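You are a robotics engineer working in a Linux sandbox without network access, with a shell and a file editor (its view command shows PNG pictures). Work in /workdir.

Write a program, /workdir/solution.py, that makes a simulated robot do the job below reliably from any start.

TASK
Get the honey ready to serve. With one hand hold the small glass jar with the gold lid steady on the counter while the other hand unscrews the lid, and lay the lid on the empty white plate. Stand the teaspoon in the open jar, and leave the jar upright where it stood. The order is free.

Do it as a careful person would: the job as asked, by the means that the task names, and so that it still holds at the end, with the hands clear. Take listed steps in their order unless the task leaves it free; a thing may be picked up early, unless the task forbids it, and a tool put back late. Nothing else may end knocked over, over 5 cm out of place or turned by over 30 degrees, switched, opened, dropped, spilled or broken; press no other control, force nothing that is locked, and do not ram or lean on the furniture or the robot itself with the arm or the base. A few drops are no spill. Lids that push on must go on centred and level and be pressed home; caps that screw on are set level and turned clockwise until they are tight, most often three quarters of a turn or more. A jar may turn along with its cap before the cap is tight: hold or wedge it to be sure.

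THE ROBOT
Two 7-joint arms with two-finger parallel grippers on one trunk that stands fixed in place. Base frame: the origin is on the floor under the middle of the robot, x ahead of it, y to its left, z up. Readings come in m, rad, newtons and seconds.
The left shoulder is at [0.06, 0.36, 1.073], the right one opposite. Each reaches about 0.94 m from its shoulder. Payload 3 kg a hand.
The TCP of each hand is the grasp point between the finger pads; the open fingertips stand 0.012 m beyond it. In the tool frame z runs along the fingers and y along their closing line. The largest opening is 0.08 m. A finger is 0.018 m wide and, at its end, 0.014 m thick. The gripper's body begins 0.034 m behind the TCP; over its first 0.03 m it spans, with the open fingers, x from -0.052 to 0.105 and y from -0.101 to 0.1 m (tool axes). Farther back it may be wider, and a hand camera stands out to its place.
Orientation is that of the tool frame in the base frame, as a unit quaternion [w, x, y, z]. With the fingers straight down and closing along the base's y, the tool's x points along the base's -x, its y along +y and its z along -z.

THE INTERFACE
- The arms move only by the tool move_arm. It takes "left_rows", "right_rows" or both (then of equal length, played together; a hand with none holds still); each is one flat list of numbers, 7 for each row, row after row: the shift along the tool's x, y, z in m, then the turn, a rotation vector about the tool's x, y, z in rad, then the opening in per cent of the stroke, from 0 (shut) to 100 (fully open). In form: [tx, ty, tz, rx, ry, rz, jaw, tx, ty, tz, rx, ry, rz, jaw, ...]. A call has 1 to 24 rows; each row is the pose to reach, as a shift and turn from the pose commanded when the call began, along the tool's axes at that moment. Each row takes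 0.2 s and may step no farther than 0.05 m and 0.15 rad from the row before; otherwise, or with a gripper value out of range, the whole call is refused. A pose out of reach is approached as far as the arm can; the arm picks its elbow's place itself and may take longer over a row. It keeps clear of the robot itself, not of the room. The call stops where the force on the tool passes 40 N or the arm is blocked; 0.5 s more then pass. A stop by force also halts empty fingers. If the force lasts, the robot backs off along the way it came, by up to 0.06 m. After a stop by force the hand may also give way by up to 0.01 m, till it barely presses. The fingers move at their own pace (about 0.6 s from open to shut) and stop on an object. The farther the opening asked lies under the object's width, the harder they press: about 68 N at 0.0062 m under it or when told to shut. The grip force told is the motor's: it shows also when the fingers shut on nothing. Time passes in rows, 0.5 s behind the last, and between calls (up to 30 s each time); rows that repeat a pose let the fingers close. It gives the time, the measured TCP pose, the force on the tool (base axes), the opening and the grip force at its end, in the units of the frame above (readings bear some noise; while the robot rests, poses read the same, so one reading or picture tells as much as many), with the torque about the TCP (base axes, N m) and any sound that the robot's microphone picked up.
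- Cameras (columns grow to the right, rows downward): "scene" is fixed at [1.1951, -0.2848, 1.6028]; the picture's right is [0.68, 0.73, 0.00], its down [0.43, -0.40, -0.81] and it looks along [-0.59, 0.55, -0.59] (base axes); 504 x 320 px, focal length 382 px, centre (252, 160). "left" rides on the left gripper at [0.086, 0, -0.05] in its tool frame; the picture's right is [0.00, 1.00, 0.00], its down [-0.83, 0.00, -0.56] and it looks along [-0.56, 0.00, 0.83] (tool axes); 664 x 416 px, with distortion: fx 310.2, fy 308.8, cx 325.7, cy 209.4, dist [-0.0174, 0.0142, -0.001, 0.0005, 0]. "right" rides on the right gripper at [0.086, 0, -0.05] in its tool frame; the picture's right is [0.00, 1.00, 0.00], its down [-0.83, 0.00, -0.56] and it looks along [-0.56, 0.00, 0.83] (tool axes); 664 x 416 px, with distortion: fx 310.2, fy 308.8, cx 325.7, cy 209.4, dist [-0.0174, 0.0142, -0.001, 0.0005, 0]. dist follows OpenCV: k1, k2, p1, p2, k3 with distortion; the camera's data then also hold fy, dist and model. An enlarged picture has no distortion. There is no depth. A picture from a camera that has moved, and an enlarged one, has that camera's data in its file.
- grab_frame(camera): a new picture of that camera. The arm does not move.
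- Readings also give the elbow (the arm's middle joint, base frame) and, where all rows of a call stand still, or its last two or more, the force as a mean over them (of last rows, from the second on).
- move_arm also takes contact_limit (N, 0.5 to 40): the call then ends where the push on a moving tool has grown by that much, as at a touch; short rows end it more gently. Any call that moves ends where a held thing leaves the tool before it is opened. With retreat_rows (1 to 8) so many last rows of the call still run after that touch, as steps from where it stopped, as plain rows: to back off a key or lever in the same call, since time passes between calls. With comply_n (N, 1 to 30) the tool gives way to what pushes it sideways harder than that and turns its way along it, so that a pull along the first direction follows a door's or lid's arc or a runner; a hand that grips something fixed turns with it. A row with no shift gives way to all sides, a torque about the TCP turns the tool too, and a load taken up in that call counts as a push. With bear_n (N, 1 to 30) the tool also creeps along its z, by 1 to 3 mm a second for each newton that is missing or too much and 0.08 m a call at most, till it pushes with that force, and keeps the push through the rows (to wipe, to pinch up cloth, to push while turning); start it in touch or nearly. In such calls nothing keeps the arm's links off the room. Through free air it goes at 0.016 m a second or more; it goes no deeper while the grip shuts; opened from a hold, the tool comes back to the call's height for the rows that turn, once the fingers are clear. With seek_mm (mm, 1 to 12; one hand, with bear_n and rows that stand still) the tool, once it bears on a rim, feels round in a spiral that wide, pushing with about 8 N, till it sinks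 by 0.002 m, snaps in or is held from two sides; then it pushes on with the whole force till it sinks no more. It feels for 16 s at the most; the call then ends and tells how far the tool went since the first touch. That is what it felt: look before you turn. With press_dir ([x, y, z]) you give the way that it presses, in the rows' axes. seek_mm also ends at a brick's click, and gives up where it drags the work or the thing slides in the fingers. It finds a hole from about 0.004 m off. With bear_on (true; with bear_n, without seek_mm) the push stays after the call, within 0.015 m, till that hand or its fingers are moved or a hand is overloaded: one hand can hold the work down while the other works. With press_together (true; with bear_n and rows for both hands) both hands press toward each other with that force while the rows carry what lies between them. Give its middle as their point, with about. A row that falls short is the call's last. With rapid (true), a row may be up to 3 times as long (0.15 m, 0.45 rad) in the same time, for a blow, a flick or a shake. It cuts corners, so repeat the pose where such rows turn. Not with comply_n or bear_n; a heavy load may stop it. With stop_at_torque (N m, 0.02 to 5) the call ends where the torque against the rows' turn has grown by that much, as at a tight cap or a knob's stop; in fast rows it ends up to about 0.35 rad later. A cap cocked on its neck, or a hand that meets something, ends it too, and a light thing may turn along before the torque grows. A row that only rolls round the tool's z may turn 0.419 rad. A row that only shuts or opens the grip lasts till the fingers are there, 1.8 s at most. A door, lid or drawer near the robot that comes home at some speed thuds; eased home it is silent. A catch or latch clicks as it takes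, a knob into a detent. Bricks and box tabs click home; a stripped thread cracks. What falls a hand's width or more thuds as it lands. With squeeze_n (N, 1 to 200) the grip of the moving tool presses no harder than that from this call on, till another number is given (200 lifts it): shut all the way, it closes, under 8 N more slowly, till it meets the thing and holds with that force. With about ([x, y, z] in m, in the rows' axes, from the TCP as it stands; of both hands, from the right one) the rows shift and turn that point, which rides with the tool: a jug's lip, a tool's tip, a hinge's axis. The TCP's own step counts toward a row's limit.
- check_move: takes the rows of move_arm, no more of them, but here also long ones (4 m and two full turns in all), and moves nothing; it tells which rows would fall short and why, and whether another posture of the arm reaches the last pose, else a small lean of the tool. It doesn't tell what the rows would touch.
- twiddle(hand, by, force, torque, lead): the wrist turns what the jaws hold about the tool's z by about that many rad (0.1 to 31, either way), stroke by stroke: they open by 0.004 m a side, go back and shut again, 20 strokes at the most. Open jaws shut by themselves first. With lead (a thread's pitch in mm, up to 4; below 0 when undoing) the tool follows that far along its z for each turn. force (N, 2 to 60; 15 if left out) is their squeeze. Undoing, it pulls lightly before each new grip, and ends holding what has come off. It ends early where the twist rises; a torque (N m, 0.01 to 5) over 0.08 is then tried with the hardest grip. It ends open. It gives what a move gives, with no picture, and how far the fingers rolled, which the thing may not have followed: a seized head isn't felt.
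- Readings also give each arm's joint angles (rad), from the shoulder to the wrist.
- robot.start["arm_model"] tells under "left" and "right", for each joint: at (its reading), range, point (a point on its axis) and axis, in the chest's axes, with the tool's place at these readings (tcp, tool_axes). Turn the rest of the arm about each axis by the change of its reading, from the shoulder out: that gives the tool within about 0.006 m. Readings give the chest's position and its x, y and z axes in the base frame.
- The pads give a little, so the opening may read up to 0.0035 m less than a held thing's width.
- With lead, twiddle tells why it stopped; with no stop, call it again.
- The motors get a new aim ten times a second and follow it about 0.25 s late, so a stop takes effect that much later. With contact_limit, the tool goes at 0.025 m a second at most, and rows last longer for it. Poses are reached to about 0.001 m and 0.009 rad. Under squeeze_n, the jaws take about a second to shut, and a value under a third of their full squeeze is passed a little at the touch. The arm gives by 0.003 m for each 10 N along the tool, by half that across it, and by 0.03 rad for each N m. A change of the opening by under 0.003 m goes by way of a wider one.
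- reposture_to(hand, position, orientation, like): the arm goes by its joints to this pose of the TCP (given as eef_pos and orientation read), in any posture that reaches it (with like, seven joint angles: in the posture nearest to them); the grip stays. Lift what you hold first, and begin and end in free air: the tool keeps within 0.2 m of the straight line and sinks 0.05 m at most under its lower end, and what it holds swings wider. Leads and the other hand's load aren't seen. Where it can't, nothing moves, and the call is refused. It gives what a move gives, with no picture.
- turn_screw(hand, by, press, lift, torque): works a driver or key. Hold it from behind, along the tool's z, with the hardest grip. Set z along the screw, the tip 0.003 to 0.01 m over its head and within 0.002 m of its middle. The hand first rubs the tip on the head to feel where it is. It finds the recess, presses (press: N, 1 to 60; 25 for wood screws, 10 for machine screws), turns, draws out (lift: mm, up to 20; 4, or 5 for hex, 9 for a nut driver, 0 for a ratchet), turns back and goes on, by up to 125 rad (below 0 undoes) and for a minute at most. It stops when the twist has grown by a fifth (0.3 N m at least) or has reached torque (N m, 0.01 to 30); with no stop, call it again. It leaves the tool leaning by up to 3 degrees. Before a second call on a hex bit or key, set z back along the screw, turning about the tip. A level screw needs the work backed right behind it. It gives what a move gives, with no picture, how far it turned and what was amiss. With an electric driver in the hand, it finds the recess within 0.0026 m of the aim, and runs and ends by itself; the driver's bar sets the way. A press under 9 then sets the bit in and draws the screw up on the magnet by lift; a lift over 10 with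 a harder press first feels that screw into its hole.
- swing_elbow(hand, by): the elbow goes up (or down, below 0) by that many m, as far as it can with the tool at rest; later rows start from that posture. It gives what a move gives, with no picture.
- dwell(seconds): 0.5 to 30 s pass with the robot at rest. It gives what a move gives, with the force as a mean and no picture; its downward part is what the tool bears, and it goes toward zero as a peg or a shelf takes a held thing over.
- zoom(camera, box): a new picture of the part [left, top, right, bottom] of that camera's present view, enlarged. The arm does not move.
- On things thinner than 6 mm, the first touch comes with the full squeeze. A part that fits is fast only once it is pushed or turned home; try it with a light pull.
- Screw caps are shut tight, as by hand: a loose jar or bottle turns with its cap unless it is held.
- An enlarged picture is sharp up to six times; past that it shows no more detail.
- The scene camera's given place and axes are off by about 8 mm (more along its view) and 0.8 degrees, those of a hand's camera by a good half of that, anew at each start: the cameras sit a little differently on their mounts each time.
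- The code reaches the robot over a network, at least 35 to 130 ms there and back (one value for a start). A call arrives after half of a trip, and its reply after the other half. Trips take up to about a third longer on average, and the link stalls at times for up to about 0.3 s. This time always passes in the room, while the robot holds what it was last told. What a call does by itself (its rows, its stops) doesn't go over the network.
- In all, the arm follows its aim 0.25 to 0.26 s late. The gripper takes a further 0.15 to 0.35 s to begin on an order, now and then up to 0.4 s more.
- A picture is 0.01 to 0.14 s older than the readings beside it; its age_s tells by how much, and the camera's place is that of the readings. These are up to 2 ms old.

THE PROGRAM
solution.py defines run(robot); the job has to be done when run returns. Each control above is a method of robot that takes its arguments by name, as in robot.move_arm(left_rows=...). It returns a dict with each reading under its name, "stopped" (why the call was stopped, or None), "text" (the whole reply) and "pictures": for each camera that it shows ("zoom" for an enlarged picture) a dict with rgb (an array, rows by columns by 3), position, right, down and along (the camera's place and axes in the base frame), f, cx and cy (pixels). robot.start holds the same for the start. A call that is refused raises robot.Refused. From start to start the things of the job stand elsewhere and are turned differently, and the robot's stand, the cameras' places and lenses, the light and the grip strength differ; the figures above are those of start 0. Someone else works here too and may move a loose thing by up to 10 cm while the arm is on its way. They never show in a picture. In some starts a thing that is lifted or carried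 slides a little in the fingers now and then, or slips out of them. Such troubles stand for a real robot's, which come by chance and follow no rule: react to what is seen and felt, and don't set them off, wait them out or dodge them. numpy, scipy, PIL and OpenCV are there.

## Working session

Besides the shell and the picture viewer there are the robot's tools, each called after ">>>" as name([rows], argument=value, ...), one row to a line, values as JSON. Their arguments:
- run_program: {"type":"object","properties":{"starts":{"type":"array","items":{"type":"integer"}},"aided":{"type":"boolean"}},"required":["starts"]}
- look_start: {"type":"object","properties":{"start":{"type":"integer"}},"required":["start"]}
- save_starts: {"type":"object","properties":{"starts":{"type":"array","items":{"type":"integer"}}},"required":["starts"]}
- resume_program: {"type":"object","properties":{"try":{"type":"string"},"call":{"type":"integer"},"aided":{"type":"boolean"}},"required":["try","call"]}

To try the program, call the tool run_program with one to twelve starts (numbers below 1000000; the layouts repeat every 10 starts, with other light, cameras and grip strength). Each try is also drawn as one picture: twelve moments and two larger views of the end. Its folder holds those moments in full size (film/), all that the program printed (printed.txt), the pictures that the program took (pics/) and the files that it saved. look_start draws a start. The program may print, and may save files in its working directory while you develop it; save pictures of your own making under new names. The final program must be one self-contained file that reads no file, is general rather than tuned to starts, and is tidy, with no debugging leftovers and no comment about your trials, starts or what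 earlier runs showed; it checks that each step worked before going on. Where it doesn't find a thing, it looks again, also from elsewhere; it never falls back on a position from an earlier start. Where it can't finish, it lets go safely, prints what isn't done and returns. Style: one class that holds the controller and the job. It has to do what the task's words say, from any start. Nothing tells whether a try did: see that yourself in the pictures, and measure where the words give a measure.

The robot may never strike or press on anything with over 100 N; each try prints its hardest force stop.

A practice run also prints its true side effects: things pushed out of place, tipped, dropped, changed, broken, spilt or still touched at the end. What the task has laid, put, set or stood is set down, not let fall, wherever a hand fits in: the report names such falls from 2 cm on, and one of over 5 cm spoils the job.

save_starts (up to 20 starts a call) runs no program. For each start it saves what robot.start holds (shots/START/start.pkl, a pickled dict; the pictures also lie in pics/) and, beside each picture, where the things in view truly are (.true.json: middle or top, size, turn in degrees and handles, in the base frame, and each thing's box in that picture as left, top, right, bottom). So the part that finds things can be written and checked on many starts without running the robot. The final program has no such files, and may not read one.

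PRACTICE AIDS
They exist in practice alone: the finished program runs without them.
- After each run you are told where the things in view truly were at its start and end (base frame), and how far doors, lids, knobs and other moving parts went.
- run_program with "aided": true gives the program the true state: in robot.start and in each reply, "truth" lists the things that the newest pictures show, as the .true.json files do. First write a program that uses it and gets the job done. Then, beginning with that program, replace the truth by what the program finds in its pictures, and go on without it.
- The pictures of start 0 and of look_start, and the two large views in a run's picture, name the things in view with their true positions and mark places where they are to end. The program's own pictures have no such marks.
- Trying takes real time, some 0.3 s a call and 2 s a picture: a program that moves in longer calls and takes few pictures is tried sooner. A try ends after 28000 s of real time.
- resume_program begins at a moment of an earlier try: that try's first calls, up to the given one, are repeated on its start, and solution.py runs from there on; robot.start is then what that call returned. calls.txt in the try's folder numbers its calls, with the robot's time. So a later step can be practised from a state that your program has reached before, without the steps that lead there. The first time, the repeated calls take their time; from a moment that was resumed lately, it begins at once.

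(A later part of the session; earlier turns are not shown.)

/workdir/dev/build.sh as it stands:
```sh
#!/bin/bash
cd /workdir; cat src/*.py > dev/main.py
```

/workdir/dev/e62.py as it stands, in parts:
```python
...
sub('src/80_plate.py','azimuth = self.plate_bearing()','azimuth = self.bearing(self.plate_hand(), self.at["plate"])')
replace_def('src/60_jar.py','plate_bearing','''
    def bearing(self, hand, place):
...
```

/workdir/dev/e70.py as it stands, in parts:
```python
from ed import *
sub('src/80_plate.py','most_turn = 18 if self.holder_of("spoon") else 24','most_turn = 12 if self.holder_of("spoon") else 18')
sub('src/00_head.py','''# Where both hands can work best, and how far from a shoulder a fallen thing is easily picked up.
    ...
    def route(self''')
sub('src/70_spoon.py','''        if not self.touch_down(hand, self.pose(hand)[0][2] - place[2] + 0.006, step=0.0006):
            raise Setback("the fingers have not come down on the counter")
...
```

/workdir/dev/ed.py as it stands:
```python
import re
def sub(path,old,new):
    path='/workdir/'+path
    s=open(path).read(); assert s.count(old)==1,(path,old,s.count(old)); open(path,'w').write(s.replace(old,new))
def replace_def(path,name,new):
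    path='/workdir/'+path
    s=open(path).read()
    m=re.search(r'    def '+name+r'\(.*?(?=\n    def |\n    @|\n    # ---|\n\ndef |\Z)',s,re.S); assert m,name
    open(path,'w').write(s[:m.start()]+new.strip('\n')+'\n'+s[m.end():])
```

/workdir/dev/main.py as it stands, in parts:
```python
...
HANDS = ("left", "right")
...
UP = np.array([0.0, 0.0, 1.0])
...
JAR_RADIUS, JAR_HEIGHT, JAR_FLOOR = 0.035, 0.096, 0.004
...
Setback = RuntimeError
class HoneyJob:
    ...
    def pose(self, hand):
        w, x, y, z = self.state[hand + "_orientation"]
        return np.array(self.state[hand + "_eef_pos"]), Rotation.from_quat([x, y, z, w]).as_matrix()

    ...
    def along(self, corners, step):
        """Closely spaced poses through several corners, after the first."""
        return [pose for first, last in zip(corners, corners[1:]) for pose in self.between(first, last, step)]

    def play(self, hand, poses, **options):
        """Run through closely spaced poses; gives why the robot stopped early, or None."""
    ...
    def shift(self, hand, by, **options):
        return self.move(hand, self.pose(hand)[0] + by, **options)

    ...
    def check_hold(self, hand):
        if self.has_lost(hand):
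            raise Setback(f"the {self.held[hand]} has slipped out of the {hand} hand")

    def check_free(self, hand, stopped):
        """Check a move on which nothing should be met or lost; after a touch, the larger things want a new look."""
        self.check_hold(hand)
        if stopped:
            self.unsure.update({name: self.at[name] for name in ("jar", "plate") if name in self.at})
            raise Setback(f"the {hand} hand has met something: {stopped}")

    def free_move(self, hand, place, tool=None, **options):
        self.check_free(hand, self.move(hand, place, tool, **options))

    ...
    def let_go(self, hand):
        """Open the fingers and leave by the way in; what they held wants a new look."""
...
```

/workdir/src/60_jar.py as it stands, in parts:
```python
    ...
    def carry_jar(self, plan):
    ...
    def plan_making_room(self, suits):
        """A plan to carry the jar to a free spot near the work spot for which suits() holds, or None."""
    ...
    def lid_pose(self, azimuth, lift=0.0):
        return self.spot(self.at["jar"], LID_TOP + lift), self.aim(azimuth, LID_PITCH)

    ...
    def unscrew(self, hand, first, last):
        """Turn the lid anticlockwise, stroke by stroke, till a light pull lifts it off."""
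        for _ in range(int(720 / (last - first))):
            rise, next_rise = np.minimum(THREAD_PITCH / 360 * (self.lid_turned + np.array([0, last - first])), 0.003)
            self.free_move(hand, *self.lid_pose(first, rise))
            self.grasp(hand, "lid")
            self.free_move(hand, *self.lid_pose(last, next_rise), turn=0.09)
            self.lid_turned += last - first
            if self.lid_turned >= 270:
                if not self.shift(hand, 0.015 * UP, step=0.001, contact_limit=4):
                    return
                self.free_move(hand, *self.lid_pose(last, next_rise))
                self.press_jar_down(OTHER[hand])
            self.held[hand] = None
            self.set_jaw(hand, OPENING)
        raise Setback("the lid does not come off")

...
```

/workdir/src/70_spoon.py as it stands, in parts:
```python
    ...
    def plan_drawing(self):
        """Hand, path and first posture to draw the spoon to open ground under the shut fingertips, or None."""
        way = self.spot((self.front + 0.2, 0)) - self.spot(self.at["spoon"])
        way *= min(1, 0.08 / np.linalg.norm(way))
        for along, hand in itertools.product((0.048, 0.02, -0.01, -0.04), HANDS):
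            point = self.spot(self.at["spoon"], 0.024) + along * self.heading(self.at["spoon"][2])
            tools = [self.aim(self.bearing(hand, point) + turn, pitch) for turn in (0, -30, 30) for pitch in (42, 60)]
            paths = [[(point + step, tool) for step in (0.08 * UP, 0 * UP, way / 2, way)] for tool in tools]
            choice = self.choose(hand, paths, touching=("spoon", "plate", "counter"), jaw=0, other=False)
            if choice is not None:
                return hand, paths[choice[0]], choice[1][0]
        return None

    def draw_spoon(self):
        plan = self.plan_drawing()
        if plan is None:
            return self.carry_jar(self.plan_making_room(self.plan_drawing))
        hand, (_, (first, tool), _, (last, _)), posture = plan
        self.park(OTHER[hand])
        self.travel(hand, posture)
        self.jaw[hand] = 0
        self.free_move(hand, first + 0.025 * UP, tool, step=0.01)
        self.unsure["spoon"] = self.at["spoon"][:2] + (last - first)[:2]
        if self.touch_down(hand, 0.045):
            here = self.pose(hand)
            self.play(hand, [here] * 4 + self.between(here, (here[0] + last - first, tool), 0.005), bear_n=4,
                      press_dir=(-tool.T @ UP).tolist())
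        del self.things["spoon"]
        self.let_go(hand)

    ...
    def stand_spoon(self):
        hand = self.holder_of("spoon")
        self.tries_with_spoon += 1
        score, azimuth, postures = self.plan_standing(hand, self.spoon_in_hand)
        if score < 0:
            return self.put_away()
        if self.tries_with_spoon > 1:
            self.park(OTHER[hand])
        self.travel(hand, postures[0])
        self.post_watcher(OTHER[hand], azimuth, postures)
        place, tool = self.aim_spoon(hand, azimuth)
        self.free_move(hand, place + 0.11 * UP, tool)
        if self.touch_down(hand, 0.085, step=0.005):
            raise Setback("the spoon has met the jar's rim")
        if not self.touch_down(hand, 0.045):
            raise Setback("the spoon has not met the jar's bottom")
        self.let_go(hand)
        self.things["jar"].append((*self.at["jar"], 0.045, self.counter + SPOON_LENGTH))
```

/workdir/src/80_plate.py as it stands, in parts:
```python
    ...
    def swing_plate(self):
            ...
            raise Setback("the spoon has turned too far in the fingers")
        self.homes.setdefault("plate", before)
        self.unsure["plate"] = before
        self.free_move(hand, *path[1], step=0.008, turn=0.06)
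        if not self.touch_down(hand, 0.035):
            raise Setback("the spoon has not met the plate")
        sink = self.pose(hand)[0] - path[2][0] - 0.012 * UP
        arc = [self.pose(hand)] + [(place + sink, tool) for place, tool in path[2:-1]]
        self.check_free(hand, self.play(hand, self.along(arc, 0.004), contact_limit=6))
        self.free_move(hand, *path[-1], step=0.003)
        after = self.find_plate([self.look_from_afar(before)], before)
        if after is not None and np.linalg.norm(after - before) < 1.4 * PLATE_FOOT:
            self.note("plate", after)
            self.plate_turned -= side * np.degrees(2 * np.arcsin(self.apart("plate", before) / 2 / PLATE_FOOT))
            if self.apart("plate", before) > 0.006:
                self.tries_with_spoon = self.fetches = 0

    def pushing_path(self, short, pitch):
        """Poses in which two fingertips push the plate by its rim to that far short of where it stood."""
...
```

```bash
cd /workdir/dev && cat > e72.py <<'E'
from ed import *
sub('src/80_plate.py','''        self.check_free(hand, self.play(hand, self.along(arc, 0.004), contact_limit=6))
        self.free_move(hand, *path[-1], step=0.003)
''','''        self.play(hand, self.along(arc, 0.004), contact_limit=6)
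        self.shift(hand, 0.025 * UP, step=0.003)
''')
sub('src/80_plate.py','''                self.tries_with_spoon = self.fetches = 0
''','''                self.tries_with_spoon = self.fetches = 0
        self.check_hold(hand)
''')
sub('src/70_spoon.py','''            raise Setback("the spoon has not met the jar's bottom")
        self.let_go(hand)
''','''            raise Setback("the spoon has not met the jar's bottom")
        # The fingers must open above the rim, also where the spoon has slid up between them.
        self.shift(hand, np.clip(self.counter + JAR_HEIGHT + 0.02 - self.pose(hand)[0][2], 0, 0.012) * UP)
        self.let_go(hand)
''')
sub('src/70_spoon.py','''(0.048, 0.02, -0.01, -0.04), HANDS''','''(0.048, 0.02, -0.01, -0.04, -0.06), HANDS''')
sub('src/70_spoon.py','''            return self.carry_jar(self.plan_making_room(self.plan_drawing))
''','''            carrying = self.plan_making_room(self.plan_drawing)
            if carrying is None:
                raise Setback("the spoon is out of reach")
            return self.carry_jar(carrying)
''')
sub('src/60_jar.py','''            self.free_move(hand, *self.lid_pose(last, next_rise), turn=0.09)
''','''            self.free_move(hand, *self.lid_pose(last, next_rise), turn=0.09 if self.lid_turned else 0.055)
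''')
E
python e72.py && sh build.sh && cd .. && sed -n 125,215p runs/069_start407/log.txt | grep "==\|find_\|held\|SETB" | cut -c1-200
```

```text
[124 234s] == locate [] ['spoon']
[127 236s]     find_spoon 1 -> [  0.677   -0.1525 264.    ] score 3.02 err mm [1.  3.5]
[127 236s] == fetch_spoon [] 
[127 236s] == pick_spoon ['right', (10, True, 0)] 
[130 240s]     find_spoon 1 -> [  0.677   -0.1545 266.    ] score 3.73 err mm [1.  1.5]
[136 257s] == lift_spoon ['right'] 
[137 259s] == stand_spoon [] 
[140 264s] SETBACK stand_spoon the spoon has slipped out of the right hand
[140 264s] == recover [] 
[142 268s] == locate [] ['spoon']
[142 268s] == found_at_jar ['spoon'] 
[149 275s]     find_mouth 1 -> [ 0.6154 -0.0002] score [0.69 0.17] err mm [-0.6 -0.2]
[152 277s]     find_spoon 1 -> [  0.6823  -0.0035 242.    ] score 3.06 err mm [2.3 2.5]
[152 277s] == fetch_spoon [] 
[152 277s] == pick_spoon ['left', (40, True, 0)] 
[158 290s]     find_spoon 1 -> [  0.6803  -0.0075 241.    ] score 3.25 err mm [ 0.3 -1.5]
[164 306s] == lift_spoon ['left'] 
[165 308s] == stand_spoon [] 
[168 316s] == post_watcher ['right', np.int64(-90)] 
[171 322s] == aim_spoon ['left', np.int64(-90)] 
[173 323s]     find_mouth 1 -> [ 0.6155 -0.0001] score [0.39 0.09] err mm [-0.5 -0.1]
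[177 327s]     held_tip expected (44.5, 0.1143) found (42.4, 0.1145) true centre (32.1, 0.0355) y -0.0004 score 0.86
```

```bash
cd /workdir && cat runs/0[4-6]*/log.txt 2>/dev/null | grep "SETBACK" | awk '{$1="";$2="";$3="";$4="";print}' | cut -c1-70 | sort | uniq -c | sort -rn | head -30; grep -l "is not where it was" runs/*/log.txt runs/*/printed.txt | head -20; cat dev/faults.py | head -60
```

```text
    113     the spoon has slipped out of the left hand
     40     there is no better spot for the jar
     30     the jar is not to be seen where it was
     23     the spoon has turned too far in the fingers
     22     the fingers have not found the spoon's handle
     20     the spoon is out of reach
     18     the spoon has slipped out of the right hand
     14     the fingers have not come down beside the spoon
     12     there is no way to carry the jar where it is wanted
     11     the plate is not to be seen where it was
     10     the plate can't be pushed back
      9     the plate is not to be seen
      8     the spoon has been fetched again and again to no avail
      6     the spoon is not where it was
      5     the left hand was stopped: stopped in row 4 (left hand): the force
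      5     the left hand has not got the lid
      4     the spoon is not to be seen in the hand
      4     the right hand has met something: stopped in row 2 (right hand): t
      4     the left hand has met something: stopped in row 4 (left hand): the
      4     the jar is not where it was
      3     the spoon is not to be seen
      3     the plate is not where it was
      3     the lid has slipped out of the left hand
      3     the left hand was stopped: stopped in row 17 (left hand): the forc
      2     the spoon is not to be seen where it was
      2     the right hand has not got the spoon
      2     the right hand has met something: stopped in row 7 (right hand): t
      2     the right arm was stopped on its way: stopped (left hand): the hel
      2     the left hand was stopped: stopped in row 3 (left hand): the force
      2     the left hand was stopped: stopped in row 2 (left hand): the force
runs/050_start62/log.txt
runs/051_start62/log.txt
runs/052_start49/log.txt
runs/053_start55/log.txt
runs/050_start62/printed.txt
runs/051_start62/printed.txt
runs/052_start49/printed.txt
runs/053_start55/printed.txt
from harness import *
JARS=[(0.588,0.189),(0.809,0.253),(0.844,0.137),(0.602,0.001),(0.575,-0.026),(0.611,0.183),(0.57,-0.165),(0.615,0),(0.732,0.244),(0.925,0.08)]
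def layout(j):
    p=j.T.get('honey jar',j.T.get('lid'))[0][:2]
    return int(np.argmin(np.linalg.norm(np.array(JARS)-p,axis=1)))
def once(cond,act,count=1):
    st={'n':0}
    def fault(s,c,k):
        if cond(s,c,k):
            st['n']+=1
            if st['n']==count: s.log('FAULT',act.__name__); act(s)
    return fault
def drop(name):
    def dropping(s):
        h=s.holder_of(name)
        s.robot.move_arm(**{h+'_rows':[0,0,0,0,0,0,100]*5})
        if name=='jar': return s.state.update(s.robot.move_arm(**{h+'_rows':[0,0,0,0,0,0,0]*4}))
        s.state.update(s.robot.move_arm(**{h+'_rows':[0,0,0,0,0,0,0]*4}))
    return dropping
def offset(**by):
    def offsetting(s):
        for n,d in by.items():
            bare=s.bare.copy(); s.note(n,s.at[n]+d)
    return offsetting
def both(*fs):
    def fault(s,c,k):
        for f in fs: f(s,c,k)
    return fault
def in_step(tag,control=None,**kw):
    return lambda s,c,k: s.tag==tag and (control is None or c==control) and all(k.get(a)==b for a,b in kw.items())
def after_step(j,name,act):
    f=getattr(j,name); st={'n':0}
    def g(*a,**k):
        r=f(*a,**k); st['n']+=1
        if st['n']==1: j.log('FAULT',act.__name__); act(j)
        return r
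    setattr(j,name,g)
def start(robot,table):
    j=Dev(robot); f=table[layout(j)](j)
    if f: j.fault=f; j.__class__.fault=None
    go(j)
```

>>> run_program(starts=[410,411,412,413,414,415,416,417,418,419,422,432], aided=true)

```text
start 410: the program ran to its end; ended at 295 s after 168 calls; force stops 0; side effects: none; picture: runs/070_start410/film.png
truly, at the start (base frame, m): honey jar middle [0.588, 0.189, 0.973], turned 48.0 degrees; side plate middle [0.951, 0.407, 0.935], turned -27.0 degrees; teaspoon middle [0.651, 0.026, 0.932], turned 31.0 degrees; honey jar top [0.588, 0.189, 0.929], turned 48.0 degrees; lid middle [0.588, 0.189, 1.017], turned 48.0 degrees
truly, at the end (base frame, m): honey jar middle [0.588, 0.191, 0.973], turned 48.0 degrees; side plate middle [0.951, 0.407, 0.935], turned -27.0 degrees; honey jar top [0.588, 0.191, 0.929], turned 48.0 degrees
truly, parts that move: middle unit top drawer slides from 0 (shut) to 480 (open) mm: 0 at the start, 0 to 0 on the way, 0 at the end
Setback: the spoon has slipped out of the left hand
Setback: the spoon has slipped out of the right hand
The honey is ready to serve.
calls 168 cpu 30 TRUE lid-plate 0.001 h 0.013 tilt 0 | spoon-jar 0.012 h 0.070 | jar tilt 0

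start 411: the program ran to its end; ended at 343 s after 192 calls; force stops 0; side effects: none; picture: runs/070_start411/film.png
truly, at the start (base frame, m): honey jar middle [0.809, 0.253, 0.973], turned 37.0 degrees; side plate middle [0.624, 0.606, 0.935], turned 6.0 degrees; teaspoon middle [0.568, -0.114, 0.932], turned -130.0 degrees; honey jar top [0.809, 0.253, 0.929], turned 37.0 degrees; lid middle [0.809, 0.253, 1.017], turned 37.0 degrees
truly, at the end (base frame, m): honey jar middle [0.808, 0.252, 0.973], turned 24.0 degrees; side plate middle [0.624, 0.606, 0.935], turned 6.0 degrees; teaspoon middle [0.807, 0.255, 0.991], turned -69.0 degrees; honey jar top [0.808, 0.252, 0.929], turned 24.0 degrees; lid middle [0.623, 0.607, 0.938], turned -45.0 degrees
The honey is ready to serve.
calls 192 cpu 29 TRUE lid-plate 0.001 h 0.013 tilt 0 | spoon-jar 0.003 h 0.066 | jar tilt 0

start 412: the program ran to its end; ended at 305 s after 138 calls; force stops 0; side effects: none; picture: runs/070_start412/film.png
truly, at the start (base frame, m): honey jar middle [0.844, 0.137, 0.973], turned -74.0 degrees; side plate middle [1.112, 0.196, 0.935], turned 111.0 degrees; teaspoon middle [0.677, -0.071, 0.932], turned -54.0 degrees; honey jar top [0.844, 0.137, 0.929], turned -74.0 degrees; lid middle [0.844, 0.137, 1.017], turned -74.0 degrees
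truly, at the end (base frame, m): honey jar middle [0.846, 0.139, 0.973], turned -74.0 degrees; side plate middle [1.108, 0.192, 0.935], turned 104.0 degrees; teaspoon middle [0.998, 0.107, 0.944], turned 41.0 degrees; honey jar top [0.846, 0.139, 0.929], turned -74.0 degrees
Setback: the spoon has slipped out of the left hand
Setback: the spoon is out of reach
Setback: the spoon is out of reach
Setback: the spoon is out of reach
Setback: the spoon is out of reach
Not done: unscrewing the lid; laying the lid on the plate; standing the spoon in the jar; a last look at it all.
calls 138 cpu 69 TRUE lid-plate 0.267 h 0.092 tilt 0 | spoon-jar 0.155 h 0.019 | jar tilt 0

start 413: the program ran to its end; ended at 292 s after 162 calls; force stops 0; side effects: none; picture: runs/070_start413/film.png
truly, at the start (base frame, m): honey jar middle [0.602, 0.001, 0.973], turned 156.0 degrees; side plate middle [0.8, 0.338, 0.935], turned 130.0 degrees; teaspoon middle [0.671, -0.314, 0.932], turned -96.0 degrees; honey jar top [0.602, 0.001, 0.929], turned 156.0 degrees; lid middle [0.602, 0.001, 1.017], turned 156.0 degrees; sponge middle [0.8, -0.58, 0.941]
truly, at the end (base frame, m): honey jar middle [0.604, 0.001, 0.973], turned 156.0 degrees; side plate middle [0.8, 0.338, 0.935], turned 130.0 degrees; teaspoon middle [0.604, 0.015, 0.996], turned -86.0 degrees; honey jar top [0.604, 0.001, 0.929], turned 156.0 degrees
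truly, parts that move: middle unit top drawer slides from 0 (shut) to 480 (open) mm: 0 at the start, 0 to 0 on the way, 0 at the end
Setback: the spoon has slipped out of the right hand
The honey is ready to serve.
calls 162 cpu 34 TRUE lid-plate 0.004 h 0.013 tilt 0 | spoon-jar 0.014 h 0.071 | jar tilt 0

start 414: the program ran to its end; ended at 279 s after 151 calls; force stops 0; side effects: none; picture: runs/070_start414/film.png
truly, at the start (base frame, m): honey jar middle [0.575, -0.026, 0.973], turned 122.0 degrees; side plate middle [0.888, 0.338, 0.935], turned -108.0 degrees; teaspoon middle [0.869, -0.034, 0.932], turned 19.0 degrees; honey jar top [0.575, -0.026, 0.929], turned 122.0 degrees; lid middle [0.575, -0.026, 1.017], turned 122.0 degrees
truly, at the end (base frame, m): honey jar middle [0.576, -0.025, 0.973], turned 122.0 degrees; side plate middle [0.888, 0.338, 0.935], turned -108.0 degrees; teaspoon middle [0.581, -0.012, 0.996], turned -103.0 degrees; honey jar top [0.576, -0.025, 0.929], turned 122.0 degrees
truly, parts that move: middle unit top drawer slides from 0 (shut) to 480 (open) mm: 0 at the start, 0 to 0 on the way, 0 at the end
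The honey is ready to serve.
calls 151 cpu 24 TRUE lid-plate 0.001 h 0.013 tilt 0 | spoon-jar 0.014 h 0.071 | jar tilt 0

start 415: the program ran to its end; ended at 301 s after 169 calls; force stops 0; side effects: none; picture: runs/070_start415/film.png
truly, at the start (base frame, m): honey jar middle [0.611, 0.183, 0.973], turned 85.0 degrees; side plate middle [0.754, 0.49, 0.935], turned -42.0 degrees; teaspoon middle [0.589, -0.058, 0.932], turned -158.0 degrees; honey jar top [0.611, 0.183, 0.929], turned 85.0 degrees; lid middle [0.611, 0.183, 1.017], turned 85.0 degrees
truly, at the end (base frame, m): honey jar middle [0.611, 0.183, 0.973], turned 85.0 degrees; side plate middle [0.754, 0.49, 0.935], turned -42.0 degrees; teaspoon middle [0.608, 0.169, 0.997], turned 77.0 degrees; honey jar top [0.611, 0.183, 0.929], turned 85.0 degrees
truly, parts that move: middle unit top drawer slides from 0 (shut) to 480 (open) mm: 0 at the start, 0 to 0 on the way, 0 at the end
Setback: the spoon has slipped out of the left hand
The honey is ready to serve.
calls 169 cpu 28 TRUE lid-plate 0.003 h 0.013 tilt 0 | spoon-jar 0.014 h 0.072 | jar tilt 0

start 416: the program ran to its end; ended at 270 s after 151 calls; force stops 0; side effects: none; picture: runs/070_start416/film.png
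truly, at the start (base frame, m): honey jar middle [0.57, -0.165, 0.973], turned -2.0 degrees; side plate middle [0.635, 0.213, 0.935], turned -86.0 degrees; teaspoon middle [0.76, -0.077, 0.932], turned 127.0 degrees; honey jar top [0.57, -0.165, 0.929], turned -2.0 degrees; lid middle [0.57, -0.165, 1.017], turned -2.0 degrees
truly, at the end (base frame, m): honey jar middle [0.57, -0.164, 0.973], turned -1.0 degrees; side plate middle [0.635, 0.213, 0.935], turned -86.0 degrees; teaspoon middle [0.57, -0.15, 0.996], turned -91.0 degrees; honey jar top [0.57, -0.164, 0.929], turned -1.0 degrees; lid middle [0.634, 0.213, 0.938], turned -102.0 degrees
truly, parts that move: middle unit top drawer slides from 0 (shut) to 480 (open) mm: 0 at the start, 0 to 0 on the way, 0 at the end
The honey is ready to serve.
calls 151 cpu 25 TRUE lid-plate 0.001 h 0.013 tilt 0 | spoon-jar 0.014 h 0.071 | jar tilt 0

start 417: the program ran to its end; ended at 279 s after 160 calls; force stops 0; side effects: none; picture: runs/070_start417/film.png
truly, at the start (base frame, m): honey jar middle [0.615, 0.0, 0.973], turned 155.0 degrees; side plate middle [0.786, 0.384, 0.935], turned -151.0 degrees; teaspoon middle [0.801, -0.024, 0.932], turned -19.0 degrees; honey jar top [0.615, 0.0, 0.929], turned 155.0 degrees; lid middle [0.615, 0.0, 1.017], turned 155.0 degrees
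truly, at the end (base frame, m): honey jar middle [0.618, -0.001, 0.973], turned 157.0 degrees; side plate middle [0.786, 0.384, 0.935], turned -151.0 degrees; teaspoon middle [0.618, 0.013, 0.996], turned -84.0 degrees; honey jar top [0.618, -0.001, 0.929], turned 157.0 degrees
truly, parts that move: middle unit top drawer slides from 0 (shut) to 480 (open) mm: 0 at the start, 0 to 0 on the way, 0 at the end
The honey is ready to serve.
calls 160 cpu 30 TRUE lid-plate 0.002 h 0.013 tilt 0 | spoon-jar 0.014 h 0.071 | jar tilt 0

start 418: the program ran to its end; ended at 387 s after 210 calls; force stops 0; side effects: none; picture: runs/070_start418/film.png
truly, at the start (base frame, m): honey jar middle [0.732, 0.244, 0.973], turned -15.0 degrees; side plate middle [0.479, 0.44, 0.935], turned 63.0 degrees; teaspoon middle [0.472, -0.275, 0.932], turned 116.0 degrees; honey jar top [0.732, 0.244, 0.929], turned -15.0 degrees; lid middle [0.732, 0.244, 1.017], turned -15.0 degrees
truly, at the end (base frame, m): honey jar middle [0.736, 0.246, 0.973], turned -17.0 degrees; side plate middle [0.479, 0.44, 0.935], turned 63.0 degrees; teaspoon middle [0.735, 0.242, 0.991], turned 73.0 degrees; honey jar top [0.736, 0.246, 0.929], turned -17.0 degrees; lid middle [0.481, 0.439, 0.938], turned -120.0 degrees
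Setback: the spoon has slipped out of the right hand
The honey is ready to serve.
calls 210 cpu 35 TRUE lid-plate 0.002 h 0.013 tilt 0 | spoon-jar 0.004 h 0.066 | jar tilt 0

start 419: the program ran to its end; ended at 399 s after 216 calls; force stops 0; side effects: none; picture: runs/070_start419/film.png
truly, at the start (base frame, m): honey jar middle [0.925, 0.08, 0.973], turned 115.0 degrees; side plate middle [0.871, 0.436, 0.935], turned 157.0 degrees; teaspoon middle [0.723, 0.094, 0.932], turned -73.0 degrees; honey jar top [0.925, 0.08, 0.929], turned 115.0 degrees
truly, at the end (base frame, m): honey jar middle [0.925, 0.08, 0.973], turned 115.0 degrees; side plate middle [0.871, 0.436, 0.935], turned 157.0 degrees; teaspoon middle [0.929, 0.067, 0.996], turned 96.0 degrees; honey jar top [0.925, 0.08, 0.929], turned 115.0 degrees
truly, parts that move: middle unit top drawer slides from 0 (shut) to 480 (open) mm: 0 at the start, 0 to 0 on the way, 0 at the end
The honey is ready to serve.
calls 216 cpu 27 TRUE lid-plate 0.003 h 0.013 tilt 0 | spoon-jar 0.014 h 0.071 | jar tilt 0

start 422: the program ran to its end; ended at 828 s after 486 calls; force stops 0; side effects: none; picture: runs/070_start422/film.png
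truly, at the start (base frame, m): honey jar middle [0.844, 0.137, 0.973], turned -74.0 degrees; side plate middle [1.112, 0.196, 0.935], turned 111.0 degrees; teaspoon middle [0.677, -0.071, 0.932], turned -54.0 degrees; honey jar top [0.844, 0.137, 0.929], turned -74.0 degrees; lid middle [0.844, 0.137, 1.017], turned -74.0 degrees
truly, at the end (base frame, m): honey jar middle [0.845, 0.137, 0.973], turned -74.0 degrees; side plate middle [1.083, 0.195, 0.935], turned 90.0 degrees; teaspoon middle [0.846, 0.134, 0.991], turned 106.0 degrees; honey jar top [0.845, 0.137, 0.929], turned -74.0 degrees
truly, parts that move: middle unit top drawer slides from 0 (shut) to 480 (open) mm: 0 at the start, 0 to 0 on the way, 0 at the end; middle unit second drawer slides from 0 (shut) to 480 (open) mm: 0 at the start, 0 to 0 on the way, 0 at the end
The honey is ready to serve.
calls 486 cpu 44 TRUE lid-plate 0.025 h 0.013 tilt 0 | spoon-jar 0.003 h 0.066 | jar tilt 0

start 432: the program ran to its end; ended at 701 s after 409 calls; force stops 0; side effects: none; picture: runs/070_start432/film.png
truly, at the start (base frame, m): honey jar middle [0.844, 0.137, 0.973], turned -74.0 degrees; side plate middle [1.112, 0.196, 0.935], turned 111.0 degrees; teaspoon middle [0.677, -0.071, 0.932], turned -54.0 degrees; honey jar top [0.844, 0.137, 0.929], turned -74.0 degrees; lid middle [0.844, 0.137, 1.017], turned -74.0 degrees
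truly, at the end (base frame, m): honey jar middle [0.849, 0.135, 0.973], turned -71.0 degrees; side plate middle [1.083, 0.196, 0.935], turned 104.0 degrees; teaspoon middle [0.852, 0.133, 0.991], turned 123.0 degrees; honey jar top [0.849, 0.135, 0.929], turned -71.0 degrees
truly, parts that move: middle unit second drawer slides from 0 (shut) to 480 (open) mm: 0 at the start, 0 to 0 on the way, 0 at the end
The honey is ready to serve.
calls 408 cpu 52 TRUE lid-plate 0.018 h 0.013 tilt 0 | spoon-jar 0.004 h 0.066 | jar tilt 0
```

```bash
cd /workdir && grep -n "== pick_spoon" -A75 runs/070_start412/log.txt | cut -c1-230 | head -90
```

```text
54:[59 123s] == pick_spoon ['left', (44, True, 0)] 
55-[60 126s] reposture_to right {} p [ 0.5498 -0.3441  1.2188] F [0.6, 1.1, -0.6] T [-0.01, -0.02, -0.03] w 0.0801 clr [0.242 0.216] 
56-[61 128s] reposture_to right {} p [ 0.42   -0.4196  1.2639] F [-0.1, 1.0, 0.5] T [-0.04, 0.01, 0.03] w 0.0801 clr [0.234 0.264] 
57-[62 130s] reposture_to left {} p [0.5989 0.1588 1.2134] F [0.6, 1.2, -0.6] T [0.01, 0.0, -0.03] w 0.0798 clr [0.242 0.251] 
58-[63 132s] reposture_to left {} p [ 0.6252 -0.0046  1.0567] F [0.4, 0.2, -0.6] T [0.0, 0.04, 0.01] w 0.0798 clr [0.18  0.114] 
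59-[65 133s]     find_spoon 1 -> [  0.672  -0.066 306.   ] score 3.83 err mm [-5.  5.]
60-[66 137s] move_arm left {} p [ 0.6453 -0.0314  0.9973] F [0.1, -0.3, 0.8] T [0.01, -0.01, -0.01] w 0.0298 clr [0.132 0.05 ] 
61-[67 140s] move_arm left {'contact_limit': 4} p [ 0.6476 -0.0291  0.9472] F [-0.7, 0.8, 0.2] T [0.0, 0.0, 0.0] w 0.0298 clr [0.082 0.002] 
62-[68 144s] move_arm left {'contact_limit': 2.5} p [ 0.6468 -0.031   0.94  ] F [-0.5, 0.2, 1.0] T [-0.01, 0.0, 0.01] w 0.0298 clr [ 0.074 -0.001] ['stopped in row 15 (left hand): the force on the tool changed by as muc']
63-[69 147s] move_arm left {'squeeze_n': 6} p [ 0.647  -0.031   0.9401] F [0.0, 0.5, 0.9] T [0.04, 0.01, -0.02] w 0.0078 clr [ 0.075 -0.008] 
64-[70 148s] move_arm left {'squeeze_n': 60} p [ 0.647  -0.031   0.9401] F [-0.3, -0.5, 0.0] T [0.05, 0.04, -0.04] w 0.0077 clr [ 0.074 -0.009] 
65-[71 150s] move_arm left {'squeeze_n': 60} p [ 0.647  -0.031   0.9401] F [0.1, 0.0, 0.4] T [0.04, -0.03, -0.03] w 0.0077 clr [ 0.074 -0.009] 
66-[71 150s] == lift_spoon ['left'] 
67-[72 153s] move_arm left {} p [ 0.6791 -0.0296  1.0002] F [-0.7, 1.0, -0.2] T [0.04, 0.04, 0.02] w 0.0077 clr [0.134 0.05 ] 
68-[72 153s]    TRUTH teaspoon [ 0.709 -0.07   0.992] -54.0 0
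69-[72 153s] == swing_plate [] 
70-[72 153s]     plan_swing 2.27 [28. 35. 32.] turned 0
71-[73 156s] reposture_to left {} p [0.7169 0.0167 1.0877] F [-0.2, -0.1, -0.7] T [-0.01, 0.02, -0.03] w 0.0077 clr [0.21  0.084] 
72-[73 156s]    TRUTH teaspoon [ 0.714 -0.022  1.055] -105.0 69
73-[74 159s] reposture_to left {} p [0.7615 0.0826 1.0962] F [-0.2, -0.1, -0.3] T [0.05, -0.01, -0.01] w 0.0077 clr [0.194 0.058] 
74-[74 159s]    TRUTH teaspoon [0.77  0.073 1.047] -67.0 95
75-[75 161s] reposture_to left {} p [0.7918 0.1441 1.1316] F [0.6, 0.1, 0.4] T [-0.01, 0.06, -0.01] w 0.0077 clr [0.19  0.127] 
76-[75 161s]    TRUTH teaspoon [0.829 0.155 1.098] 29.0 84
77-[76 162s] reposture_to left {} p [0.8205 0.2265 1.0324] F [-0.5, -0.8, -0.1] T [0.0, 0.05, 0.01] w 0.0077 clr [0.094 0.039] 
78-[76 162s]    TRUTH teaspoon [0.86  0.241 1.004] 30.0 76
79-[79 163s]     find_plate 1 -> [1.112 0.196] score 0.88 err mm [0. 0.]
80-[80 166s] move_arm left {} p [0.9583 0.204  1.0174] F [-0.4, -0.7, 0.3] T [0.01, 0.03, 0.03] w 0.0077 clr [0.081 0.002] 
81-[80 166s]    TRUTH teaspoon [0.998 0.219 0.989] 31.0 75
82-[83 167s]     held_tip expected (40.5, 0.1142) found (42.4, 0.114) true centre (37.6, 0.0511) y -0.0006 score 0.70
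83-[83 167s]     plan_swing 2.68 [28. 35. 32.] turned 0
84-[84 169s] move_arm left {} p [0.9602 0.2049 1.017 ] F [0.2, 0.2, -0.7] T [-0.06, 0.05, 0.0] w 0.0077 clr [0.083 0.003] 
85-[84 169s]    TRUTH teaspoon [1.    0.218 0.988] 28.0 76
86-[85 172s] move_arm left {'contact_limit': 2.5} p [0.9604 0.2066 1.0031] F [-0.1, -0.2, -0.4] T [0.01, -0.06, -0.05] w 0.0076 clr [ 0.068 -0.01 ] ['stopped in row 12 (left hand): the force on the tool changed by as muc']
87-[85 172s]    TRUTH teaspoon [1.002 0.219 0.977] 27.0 75
88-[86 175s] move_arm left {'contact_limit': 6} p [0.9747 0.2207 0.9938] F [-0.6, -1.3, 3.0] T [0.03, -0.26, -0.02] w 0.0077 clr [ 0.06  -0.016] 
89-[86 175s]    TRUTH side plate [1.108 0.192 0.935] 104.0 0
90-[86 175s]    TRUTH teaspoon [1.02 0.23 0.97] 22.0 79
91-[87 178s] move_arm left {} p [0.9747 0.2228 1.0169] F [-0.1, 0.7, 0.1] T [0.0, -0.01, 0.01] w 0.0077 clr [0.084 0.002] 
92-[87 178s]    TRUTH teaspoon [1.018 0.231 0.99 ] 21.0 79
93-[90 179s]     find_plate 1 -> [1.108 0.192] score 0.89 err mm [0. 0.]
94-[90 179s] == swing_plate [] 
95-[90 179s]     plan_swing 2.56 [38. 15. 38.] turned -7
96-[91 182s] reposture_to left {} p [0.9482 0.3815 1.0412] F [-0.8, -0.5, 0.2] T [-0.01, 0.01, 0.0] w 0.0077 clr [0.088 0.039] 
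97-[91 182s]    TRUTH teaspoon [0.987 0.398 1.011] 33.0 90
98-[92 183s] reposture_to left {} p [0.8428 0.324  1.0507] F [-0.7, -0.6, 0.8] T [-0.01, 0.06, 0.06] w 0.0077 clr [0.074 0.043] 
99-[92 183s]    TRUTH teaspoon [0.885 0.329 1.021] 17.0 101
100-[93 185s] reposture_to left {} p [0.8054 0.1835 1.04  ] F [0.1, 0.3, 0.1] T [0.03, -0.01, 0.01] w 0.0077 clr [0.077 0.039] 
101-[93 185s]    TRUTH teaspoon [0.849 0.177 1.013] 2.0 98
102-[96 186s]     find_plate 1 -> [1.108 0.192] score 0.88 err mm [0. 0.]
103-[97 189s] move_arm left {} p [0.9436 0.1611 1.0253] F [-0.2, 0.1, -0.2] T [0.03, 0.0, -0.05] w 0.0077 clr [0.074 0.004] 
104-[97 189s]    TRUTH teaspoon [0.987 0.155 0.998] 2.0 98
105-[100 190s]     held_tip expected (42.4, 0.114) found (47.1, 0.1137) true centre (32.1, 0.0517) y 0.0036 score 0.66
106-[100 190s]     plan_swing 2.51 [38. 25. 38.] turned -7
107-[101 192s] move_arm left {} p [0.9474 0.1485 1.026 ] F [0.4, 0.1, 0.2] T [-0.02, 0.04, 0.03] w 0.0077 clr [0.065 0.005] 
108-[101 192s]    TRUTH teaspoon [0.991 0.145 0.999] 7.0 99
109-[102 196s] move_arm left {'contact_limit': 2.5} p [0.9459 0.1491 1.0085] F [-0.4, 0.0, 0.3] T [-0.01, -0.04, 0.03] w 0.0077 clr [ 0.047 -0.013] ['stopped in row 14 (left hand): the force on the tool changed by as muc']
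110-[102 196s]    TRUTH teaspoon [0.99  0.146 0.982] 7.0 98
111-[103 198s] move_arm left {'contact_limit': 6} p [0.9495 0.1378 0.9962] F [-0.5, -0.1, 0.3] T [-0.02, 0.05, 0.02] w 0.0 clr [ 0.038 -0.016] ['stopped in row 9 (left hand): the held thing left the tool; the comman']
112-[103 198s]    TRUTH teaspoon [0.998 0.107 0.944] 41.0 17
113-[104 201s] move_arm left {} p [0.9497 0.1383 1.0201] F [-0.5, 0.5, 0.6] T [0.02, 0.02, 0.01] w 0.0 clr [ 0.059 -0.002] 
114-[107 202s]     find_plate 1 -> [1.108 0.192] score 0.83 err mm [0. 0.]
115-[107 202s] SETBACK swing_plate the spoon has slipped out of the left hand
116-[107 202s] == recover [] 
117-[108 204s] move_arm left {'squeeze_n': 200} p [0.9497 0.1381 1.0203] F [-0.4, -0.7, -0.4] T [0.0, 0.0, 0.01] w 0.0181 clr [0.059 0.031] 
118-[109 206s] move_arm left {} p [0.8938 0.1819 1.0467] F [0.5, -0.5, 0.0] T [0.01, -0.01, 0.01] w 0.0181 clr [0.085 0.059] 
119-[110 207s] move_arm left {} p [0.8971 0.1813 1.0859] F [0.7, -0.5, -0.5] T [0.01, -0.01, 0.0] w 0.0181 clr [0.121 0.097] 
120-[111 210s] move_arm left {'squeeze_n': 200} p [0.8971 0.1813 1.0857] F [1.8, 0.5, 0.6] T [0.02, 0.03, -0.02] w 0.08 clr [0.121 0.097] 
121-[111 210s] == locate [] ['spoon']
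122-[112 212s] reposture_to left {} p [0.8936 0.1985 1.1335] F [0.0, 0.1, -0.2] T [-0.02, -0.01, 0.0] w 0.08 clr [0.152 0.198] 
123-[114 214s]     find_spoon 1 -> [ 1.0026  0.1041 34.    ] score 2.92 err mm [ 4.6 -2.9]
124-[114 214s] == fetch_spoon [] 
125-[114 214s] == draw_spoon [] 
126-[114 214s] SETBACK draw_spoon the spoon is out of reach
127-[114 214s] SETBACK fetch_spoon the spoon is out of reach
128-[114 214s] == recover [] 
129-[114 214s] == fetch_spoon [] 
```

```bash
cd /workdir && for r in 069_start402 070_start422 070_start432; do echo $r; grep -B4 -A3 "contact_limit': 6" runs/$r/log.txt | grep -v "^--" | cut -c1-190 | head -34; done
```

```text
069_start402
[84 152s] move_arm left {} p [0.9599 0.2056 1.0174] F [0.2, -1.0, 0.3] T [-0.01, 0.04, 0.0] w 0.0075 clr [0.077 0.003] 
[84 152s]    TRUTH teaspoon [0.999 0.218 0.989] 28.0 77
[85 155s] move_arm left {'contact_limit': 2.5} p [0.9601 0.2064 1.0063] F [-0.5, -0.9, -0.4] T [0.04, -0.01, 0.0] w 0.0075 clr [ 0.066 -0.008] ['stopped in row 11 (left hand): the force on t
[85 155s]    TRUTH teaspoon [1.001 0.219 0.98 ] 27.0 76
[86 158s] move_arm left {'contact_limit': 6} p [0.9742 0.2187 0.9967] F [-0.8, -1.7, 3.9] T [0.12, -0.32, -0.12] w 0.0062 clr [ 0.055 -0.016] 
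[86 158s]    TRUTH side plate [1.098 0.187 0.937] 90.0 2
[86 158s]    TRUTH teaspoon [1.016 0.231 0.972] 27.0 75
[87 161s] move_arm left {} p [0.9751 0.2216 1.019 ] F [-0.8, 0.3, 0.2] T [0.0, 0.01, 0.01] w 0.0072 clr [0.08  0.003] 
[101 173s] move_arm left {} p [0.9341 0.152  1.0244] F [-0.2, -0.5, 0.3] T [0.02, -0.01, 0.02] w 0.0073 clr [0.088 0.002] 
[101 173s]    TRUTH teaspoon [0.976 0.147 0.997] 3.0 98
[102 176s] move_arm left {'contact_limit': 2.5} p [0.9346 0.1525 1.0112] F [-0.4, -0.1, 0.6] T [0.0, -0.03, 0.02] w 0.0071 clr [ 0.077 -0.01 ] ['stopped in row 12 (left hand): the force on t
[102 176s]    TRUTH teaspoon [0.976 0.147 0.984] 3.0 98
[103 180s] move_arm left {'contact_limit': 6} p [0.9574 0.1271 1.0017] F [-1.4, 0.8, 3.4] T [0.08, -0.3, 0.05] w 0.0074 clr [ 0.061 -0.016] 
[103 180s]    TRUTH side plate [1.087 0.198 0.935] 109.0 0
[103 180s]    TRUTH teaspoon [0.999 0.128 0.977] 12.0 91
[104 182s] move_arm left {} p [0.9546 0.1279 1.0278] F [-0.3, 0.2, -0.2] T [-0.01, 0.04, 0.0] w 0.0074 clr [0.082 0.005] 
[119 196s] move_arm left {} p [0.9275 0.1689 1.0319] F [0.0, -0.2, -0.2] T [-0.01, 0.02, 0.0] w 0.0074 clr [0.082 0.005] 
[119 196s]    TRUTH teaspoon [0.965 0.161 1.003] 1.0 95
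[120 199s] move_arm left {'contact_limit': 2.5} p [0.9278 0.1686 1.018 ] F [0.8, 1.0, 0.5] T [0.02, -0.07, 0.06] w 0.0074 clr [ 0.074 -0.008] ['stopped in row 11 (left hand): the force on th
[120 199s]    TRUTH teaspoon [0.965 0.161 0.989] 1.0 95
[121 202s] move_arm left {'contact_limit': 6} p [0.9381 0.1472 1.0095] F [1.2, 1.3, 3.0] T [0.03, -0.3, 0.08] w 0.0074 clr [ 0.059 -0.016] 
[121 202s]    TRUTH side plate [1.074 0.211 0.939] 130.0 5
[121 202s]    TRUTH teaspoon [0.977 0.142 0.982] 4.0 93
[122 204s] move_arm left {} p [0.9407 0.1492 1.0326] F [0.1, 0.9, 0.0] T [0.0, 0.02, 0.02] w 0.0074 clr [0.074 0.005] 
[135 215s]     plan_swing 2.72 [54. 35. 35.] turned 19
[136 217s] move_arm left {} p [0.9295 0.2305 1.0231] F [-0.2, 0.1, 0.2] T [0.01, 0.01, -0.01] w 0.0074 clr [0.103 0.005] 
[137 220s] move_arm left {'contact_limit': 2.5} p [0.9285 0.2295 1.008 ] F [0.1, 0.5, 0.0] T [0.03, -0.04, -0.03] w 0.0074 clr [ 0.088 -0.01 ] ['stopped in row 12 (left hand): the force on t
[137 220s]    TRUTH teaspoon [0.966 0.238 0.981] 24.0 74
[138 223s] move_arm left {'contact_limit': 6} p [0.9626 0.2464 1.0009] F [-0.4, -1.4, 4.1] T [0.03, -0.27, -0.09] w 0.0074 clr [ 0.083 -0.016] 
[138 223s]    TRUTH side plate [1.049 0.202 0.935] 93.0 0
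[138 223s]    TRUTH teaspoon [1.001 0.254 0.975] 24.0 73
[139 226s] move_arm left {} p [0.9647 0.2489 1.0217] F [0.6, 0.1, -0.9] T [0.01, 0.02, 0.02] w 0.0074 clr [0.095 0.001] 
[153 239s] move_arm left {} p [0.8907 0.1684 1.0307] F [0.8, 0.2, -0.5] T [0.0, 0.0, -0.01] w 0.0074 clr [0.097 0.003] 
[153 239s]    TRUTH teaspoon [0.928 0.163 1.003] 5.0 96
070_start422
[85 163s] move_arm left {} p [0.9566 0.2056 1.0183] F [0.2, -0.5, -0.8] T [-0.01, -0.05, 0.03] w 0.0071 clr [0.112 0.003] 
[85 163s]    TRUTH teaspoon [0.996 0.216 0.991] 25.0 77
[86 166s] move_arm left {'contact_limit': 2.5} p [0.9566 0.2047 1.0065] F [-0.1, 0.1, 0.4] T [-0.02, -0.06, -0.03] w 0.0072 clr [ 0.101 -0.008] ['stopped in row 11 (left hand): the force on 
[86 166s]    TRUTH teaspoon [0.997 0.215 0.98 ] 25.0 76
[87 169s] move_arm left {'contact_limit': 6} p [0.9704 0.2183 0.9979] F [-1.1, -1.8, 5.3] T [0.1, -0.29, -0.05] w 0.0071 clr [ 0.088 -0.016] 
[87 169s]    TRUTH side plate [1.099 0.186 0.937] 91.0 3
[87 169s]    TRUTH teaspoon [1.012 0.229 0.973] 24.0 76
[88 172s] move_arm left {} p [0.9708 0.2186 1.0201] F [-0.3, 0.2, 0.1] T [-0.01, 0.02, 0.01] w 0.0072 clr [0.109 0.004] 
[102 185s] move_arm left {} p [0.9368 0.1425 1.0256] F [-0.2, 0.4, 0.3] T [-0.01, 0.02, -0.06] w 0.0071 clr [0.065 0.003] 
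[102 185s]    TRUTH teaspoon [0.976 0.142 0.998] 10.0 95
[103 188s] move_arm left {'contact_limit': 2.5} p [0.9371 0.1421 1.0145] F [0.2, 0.2, -0.7] T [-0.02, 0.0, 0.01] w 0.0071 clr [ 0.054 -0.007] ['stopped in row 10 (left hand): the force on th
[103 188s]    TRUTH teaspoon [0.976 0.142 0.987] 10.0 95
[104 192s] move_arm left {'contact_limit': 6} p [0.9569 0.117  1.0062] F [0.1, 0.6, 3.6] T [0.15, -0.28, 0.09] w 0.0071 clr [ 0.044 -0.016] 
[104 192s]    TRUTH side plate [1.08  0.202 0.936] 122.0 1
[104 192s]    TRUTH teaspoon [0.997 0.118 0.981] 13.0 93
[105 194s] move_arm left {} p [0.9577 0.1163 1.0273] F [0.4, 0.1, -1.4] T [0.01, 0.02, 0.01] w 0.0071 clr [0.065 0.005] 
[119 207s] move_arm left {} p [0.9331 0.2216 1.0228] F [0.2, -0.3, 0.1] T [-0.01, 0.01, 0.02] w 0.007 clr [0.098 0.004] 
[119 207s]    TRUTH teaspoon [0.966 0.227 0.996] 24.0 75
[120 210s] move_arm left {'contact_limit': 2.5} p [0.9337 0.2219 1.0095] F [1.7, 0.0, 1.0] T [0.06, -0.09, -0.03] w 0.007 clr [ 0.085 -0.009] ['stopped in row 11 (left hand): the force on th
[120 210s]    TRUTH teaspoon [0.967 0.227 0.984] 23.0 75
[121 214s] move_arm left {'contact_limit': 6} p [0.9627 0.2386 1.0014] F [-1.0, -1.1, 5.3] T [0.05, -0.31, -0.08] w 0.007 clr [ 0.078 -0.016] 
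[121 214s]    TRUTH side plate [1.054 0.19  0.935] 84.0 0
[121 214s]    TRUTH teaspoon [0.997 0.244 0.977] 22.0 75
[122 217s] move_arm left {} p [0.9633 0.2392 1.0227] F [0.0, 0.2, -0.1] T [0.0, 0.01, -0.02] w 0.007 clr [0.101 0.005] 
[136 231s] move_arm left {} p [0.8945 0.1546 1.0311] F [0.7, -0.2, 0.4] T [0.01, 0.04, 0.03] w 0.0065 clr [0.098 0.003] 
[136 231s]    TRUTH teaspoon [0.925 0.144 1.008] -5.0 102
[137 234s] move_arm left {'contact_limit': 2.5} p [0.8943 0.1544 1.0168] F [0.5, -0.1, 0.8] T [0.0, -0.05, 0.02] w 0.0065 clr [ 0.085 -0.01 ] ['stopped in row 12 (left hand): the force on th
[137 234s]    TRUTH teaspoon [0.925 0.143 0.994] -5.0 102
[138 238s] move_arm left {'contact_limit': 6} p [0.9261 0.1284 1.0069] F [-1.7, 1.5, 4.9] T [0.15, -0.17, 0.14] w 0.0065 clr [ 0.074 -0.016] 
[138 238s]    TRUTH side plate [1.025 0.205 0.939] 126.0 5
[138 238s]    TRUTH teaspoon [0.958 0.118 0.985] -3.0 101
[139 240s] move_arm left {} p [0.9269 0.128  1.0303] F [0.2, -0.4, -1.4] T [0.01, 0.02, 0.01] w 0.0065 clr [0.097 0.003] 
[153 254s] move_arm left {} p [0.8821 0.2437 1.0317] F [0.9, -0.4, 0.0] T [0.01, 0.04, 0.0] w 0.0065 clr [0.148 0.003] 
[153 254s]    TRUTH teaspoon [0.91  0.24  1.004] 10.0 78
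070_start432
[83 157s] move_arm left {} p [0.9523 0.2189 1.0189] F [0.1, -0.6, -0.2] T [0.02, 0.02, 0.01] w 0.0072 clr [0.099 0.005] 
[83 157s]    TRUTH teaspoon [0.988 0.221 0.995] 18.0 76
[84 160s] move_arm left {'contact_limit': 2.5} p [0.9514 0.2194 1.0058] F [-0.6, -0.2, 0.0] T [0.04, -0.02, 0.03] w 0.0072 clr [ 0.086 -0.009] ['stopped in row 11 (left hand): the force on t
[84 160s]    TRUTH teaspoon [0.987 0.222 0.983] 18.0 75
[85 163s] move_arm left {'contact_limit': 6} p [0.9662 0.2327 0.997 ] F [-0.1, -0.6, 3.4] T [0.03, -0.25, -0.07] w 0.0073 clr [ 0.078 -0.016] 
[85 163s]    TRUTH side plate [1.101 0.185 0.938] 92.0 4
[85 163s]    TRUTH teaspoon [1.003 0.236 0.975] 17.0 75
[86 166s] move_arm left {} p [0.9663 0.2339 1.0187] F [-1.0, -0.4, -0.9] T [-0.02, 0.0, -0.01] w 0.0072 clr [0.1   0.004] 
[100 179s] move_arm left {} p [0.9379 0.1486 1.0251] F [-0.6, -0.1, 0.0] T [0.0, 0.01, -0.03] w 0.0072 clr [0.084 0.003] 
[100 179s]    TRUTH teaspoon [0.973 0.143 1.002] 5.0 96
[101 182s] move_arm left {'contact_limit': 2.5} p [0.9383 0.1479 1.0117] F [0.3, -0.1, 0.5] T [0.01, 0.03, -0.02] w 0.0072 clr [ 0.071 -0.01 ] ['stopped in row 11 (left hand): the force on t
[101 182s]    TRUTH teaspoon [0.974 0.142 0.988] 5.0 96
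[102 186s] move_arm left {'contact_limit': 6} p [0.9661 0.1227 1.0023] F [-0.5, 1.7, 3.2] T [0.02, -0.32, 0.06] w 0.0072 clr [ 0.041 -0.016] 
[102 186s]    TRUTH side plate [1.076 0.204 0.939] 131.0 4
[102 186s]    TRUTH teaspoon [1.002 0.118 0.98 ] 6.0 95
[103 188s] move_arm left {} p [0.966  0.1208 1.0252] F [0.5, 0.4, 0.2] T [-0.02, -0.01, -0.02] w 0.0072 clr [0.054 0.002] 
[118 205s] move_arm left {} p [0.93   0.2237 1.0226] F [0.4, 0.8, -0.4] T [0.02, 0.01, -0.01] w 0.0065 clr [0.109 0.004] 
[118 205s]    TRUTH teaspoon [0.961 0.23  0.998] 28.0 73
[119 208s] move_arm left {'contact_limit': 2.5} p [0.9296 0.2234 1.0077] F [0.1, 0.1, 0.4] T [-0.03, -0.03, 0.01] w 0.0065 clr [ 0.094 -0.012] ['stopped in row 12 (left hand): the force on t
[119 208s]    TRUTH teaspoon [0.961 0.23  0.984] 27.0 73
[120 212s] move_arm left {'contact_limit': 6} p [0.9681 0.2384 0.9983] F [-1.0, -1.2, 4.5] T [0.07, -0.22, -0.05] w 0.0065 clr [ 0.082 -0.016] 
[120 212s]    TRUTH side plate [1.052 0.193 0.935] 97.0 0
[120 212s]    TRUTH teaspoon [1.    0.245 0.976] 27.0 72
[121 214s] move_arm left {} p [0.9686 0.2406 1.0208] F [-0.6, -1.0, -0.3] T [-0.02, 0.0, 0.02] w 0.0065 clr [0.106 0.001] 
[135 228s] move_arm left {} p [0.8912 0.1619 1.032 ] F [-1.1, 0.2, -0.5] T [-0.01, 0.0, 0.02] w 0.0067 clr [0.116 0.005] 
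[135 228s]    TRUTH teaspoon [0.919 0.154 1.01 ] 5.0 95
[136 232s] move_arm left {'contact_limit': 2.5} p [0.8919 0.1625 1.0153] F [0.0, -0.7, 1.7] T [0.02, -0.1, 0.0] w 0.0067 clr [ 0.097 -0.014] ['stopped in row 15 (left hand): the force on the
[136 232s]    TRUTH teaspoon [0.919 0.155 0.994] 5.0 95
[137 236s] move_arm left {'contact_limit': 6} p [0.9116 0.139  1.0065] F [-0.8, -0.1, 2.3] T [0.07, -0.26, 0.03] w 0.0067 clr [ 0.089 -0.016] 
[137 236s]    TRUTH side plate [1.036 0.211 0.939] 127.0 4
[137 236s]    TRUTH teaspoon [0.94  0.132 0.986] 6.0 95
[138 238s] move_arm left {} p [0.9112 0.1398 1.0278] F [0.3, -0.3, -0.4] T [-0.03, 0.02, 0.0] w 0.0067 clr [0.111 0.   ] 
[152 252s] move_arm left {} p [0.8993 0.2343 1.0315] F [-0.2, 0.3, -0.2] T [-0.02, 0.02, 0.0] w 0.0063 clr [0.152 0.002] 
[152 252s]    TRUTH teaspoon [0.921 0.234 1.01 ] 26.0 75
```

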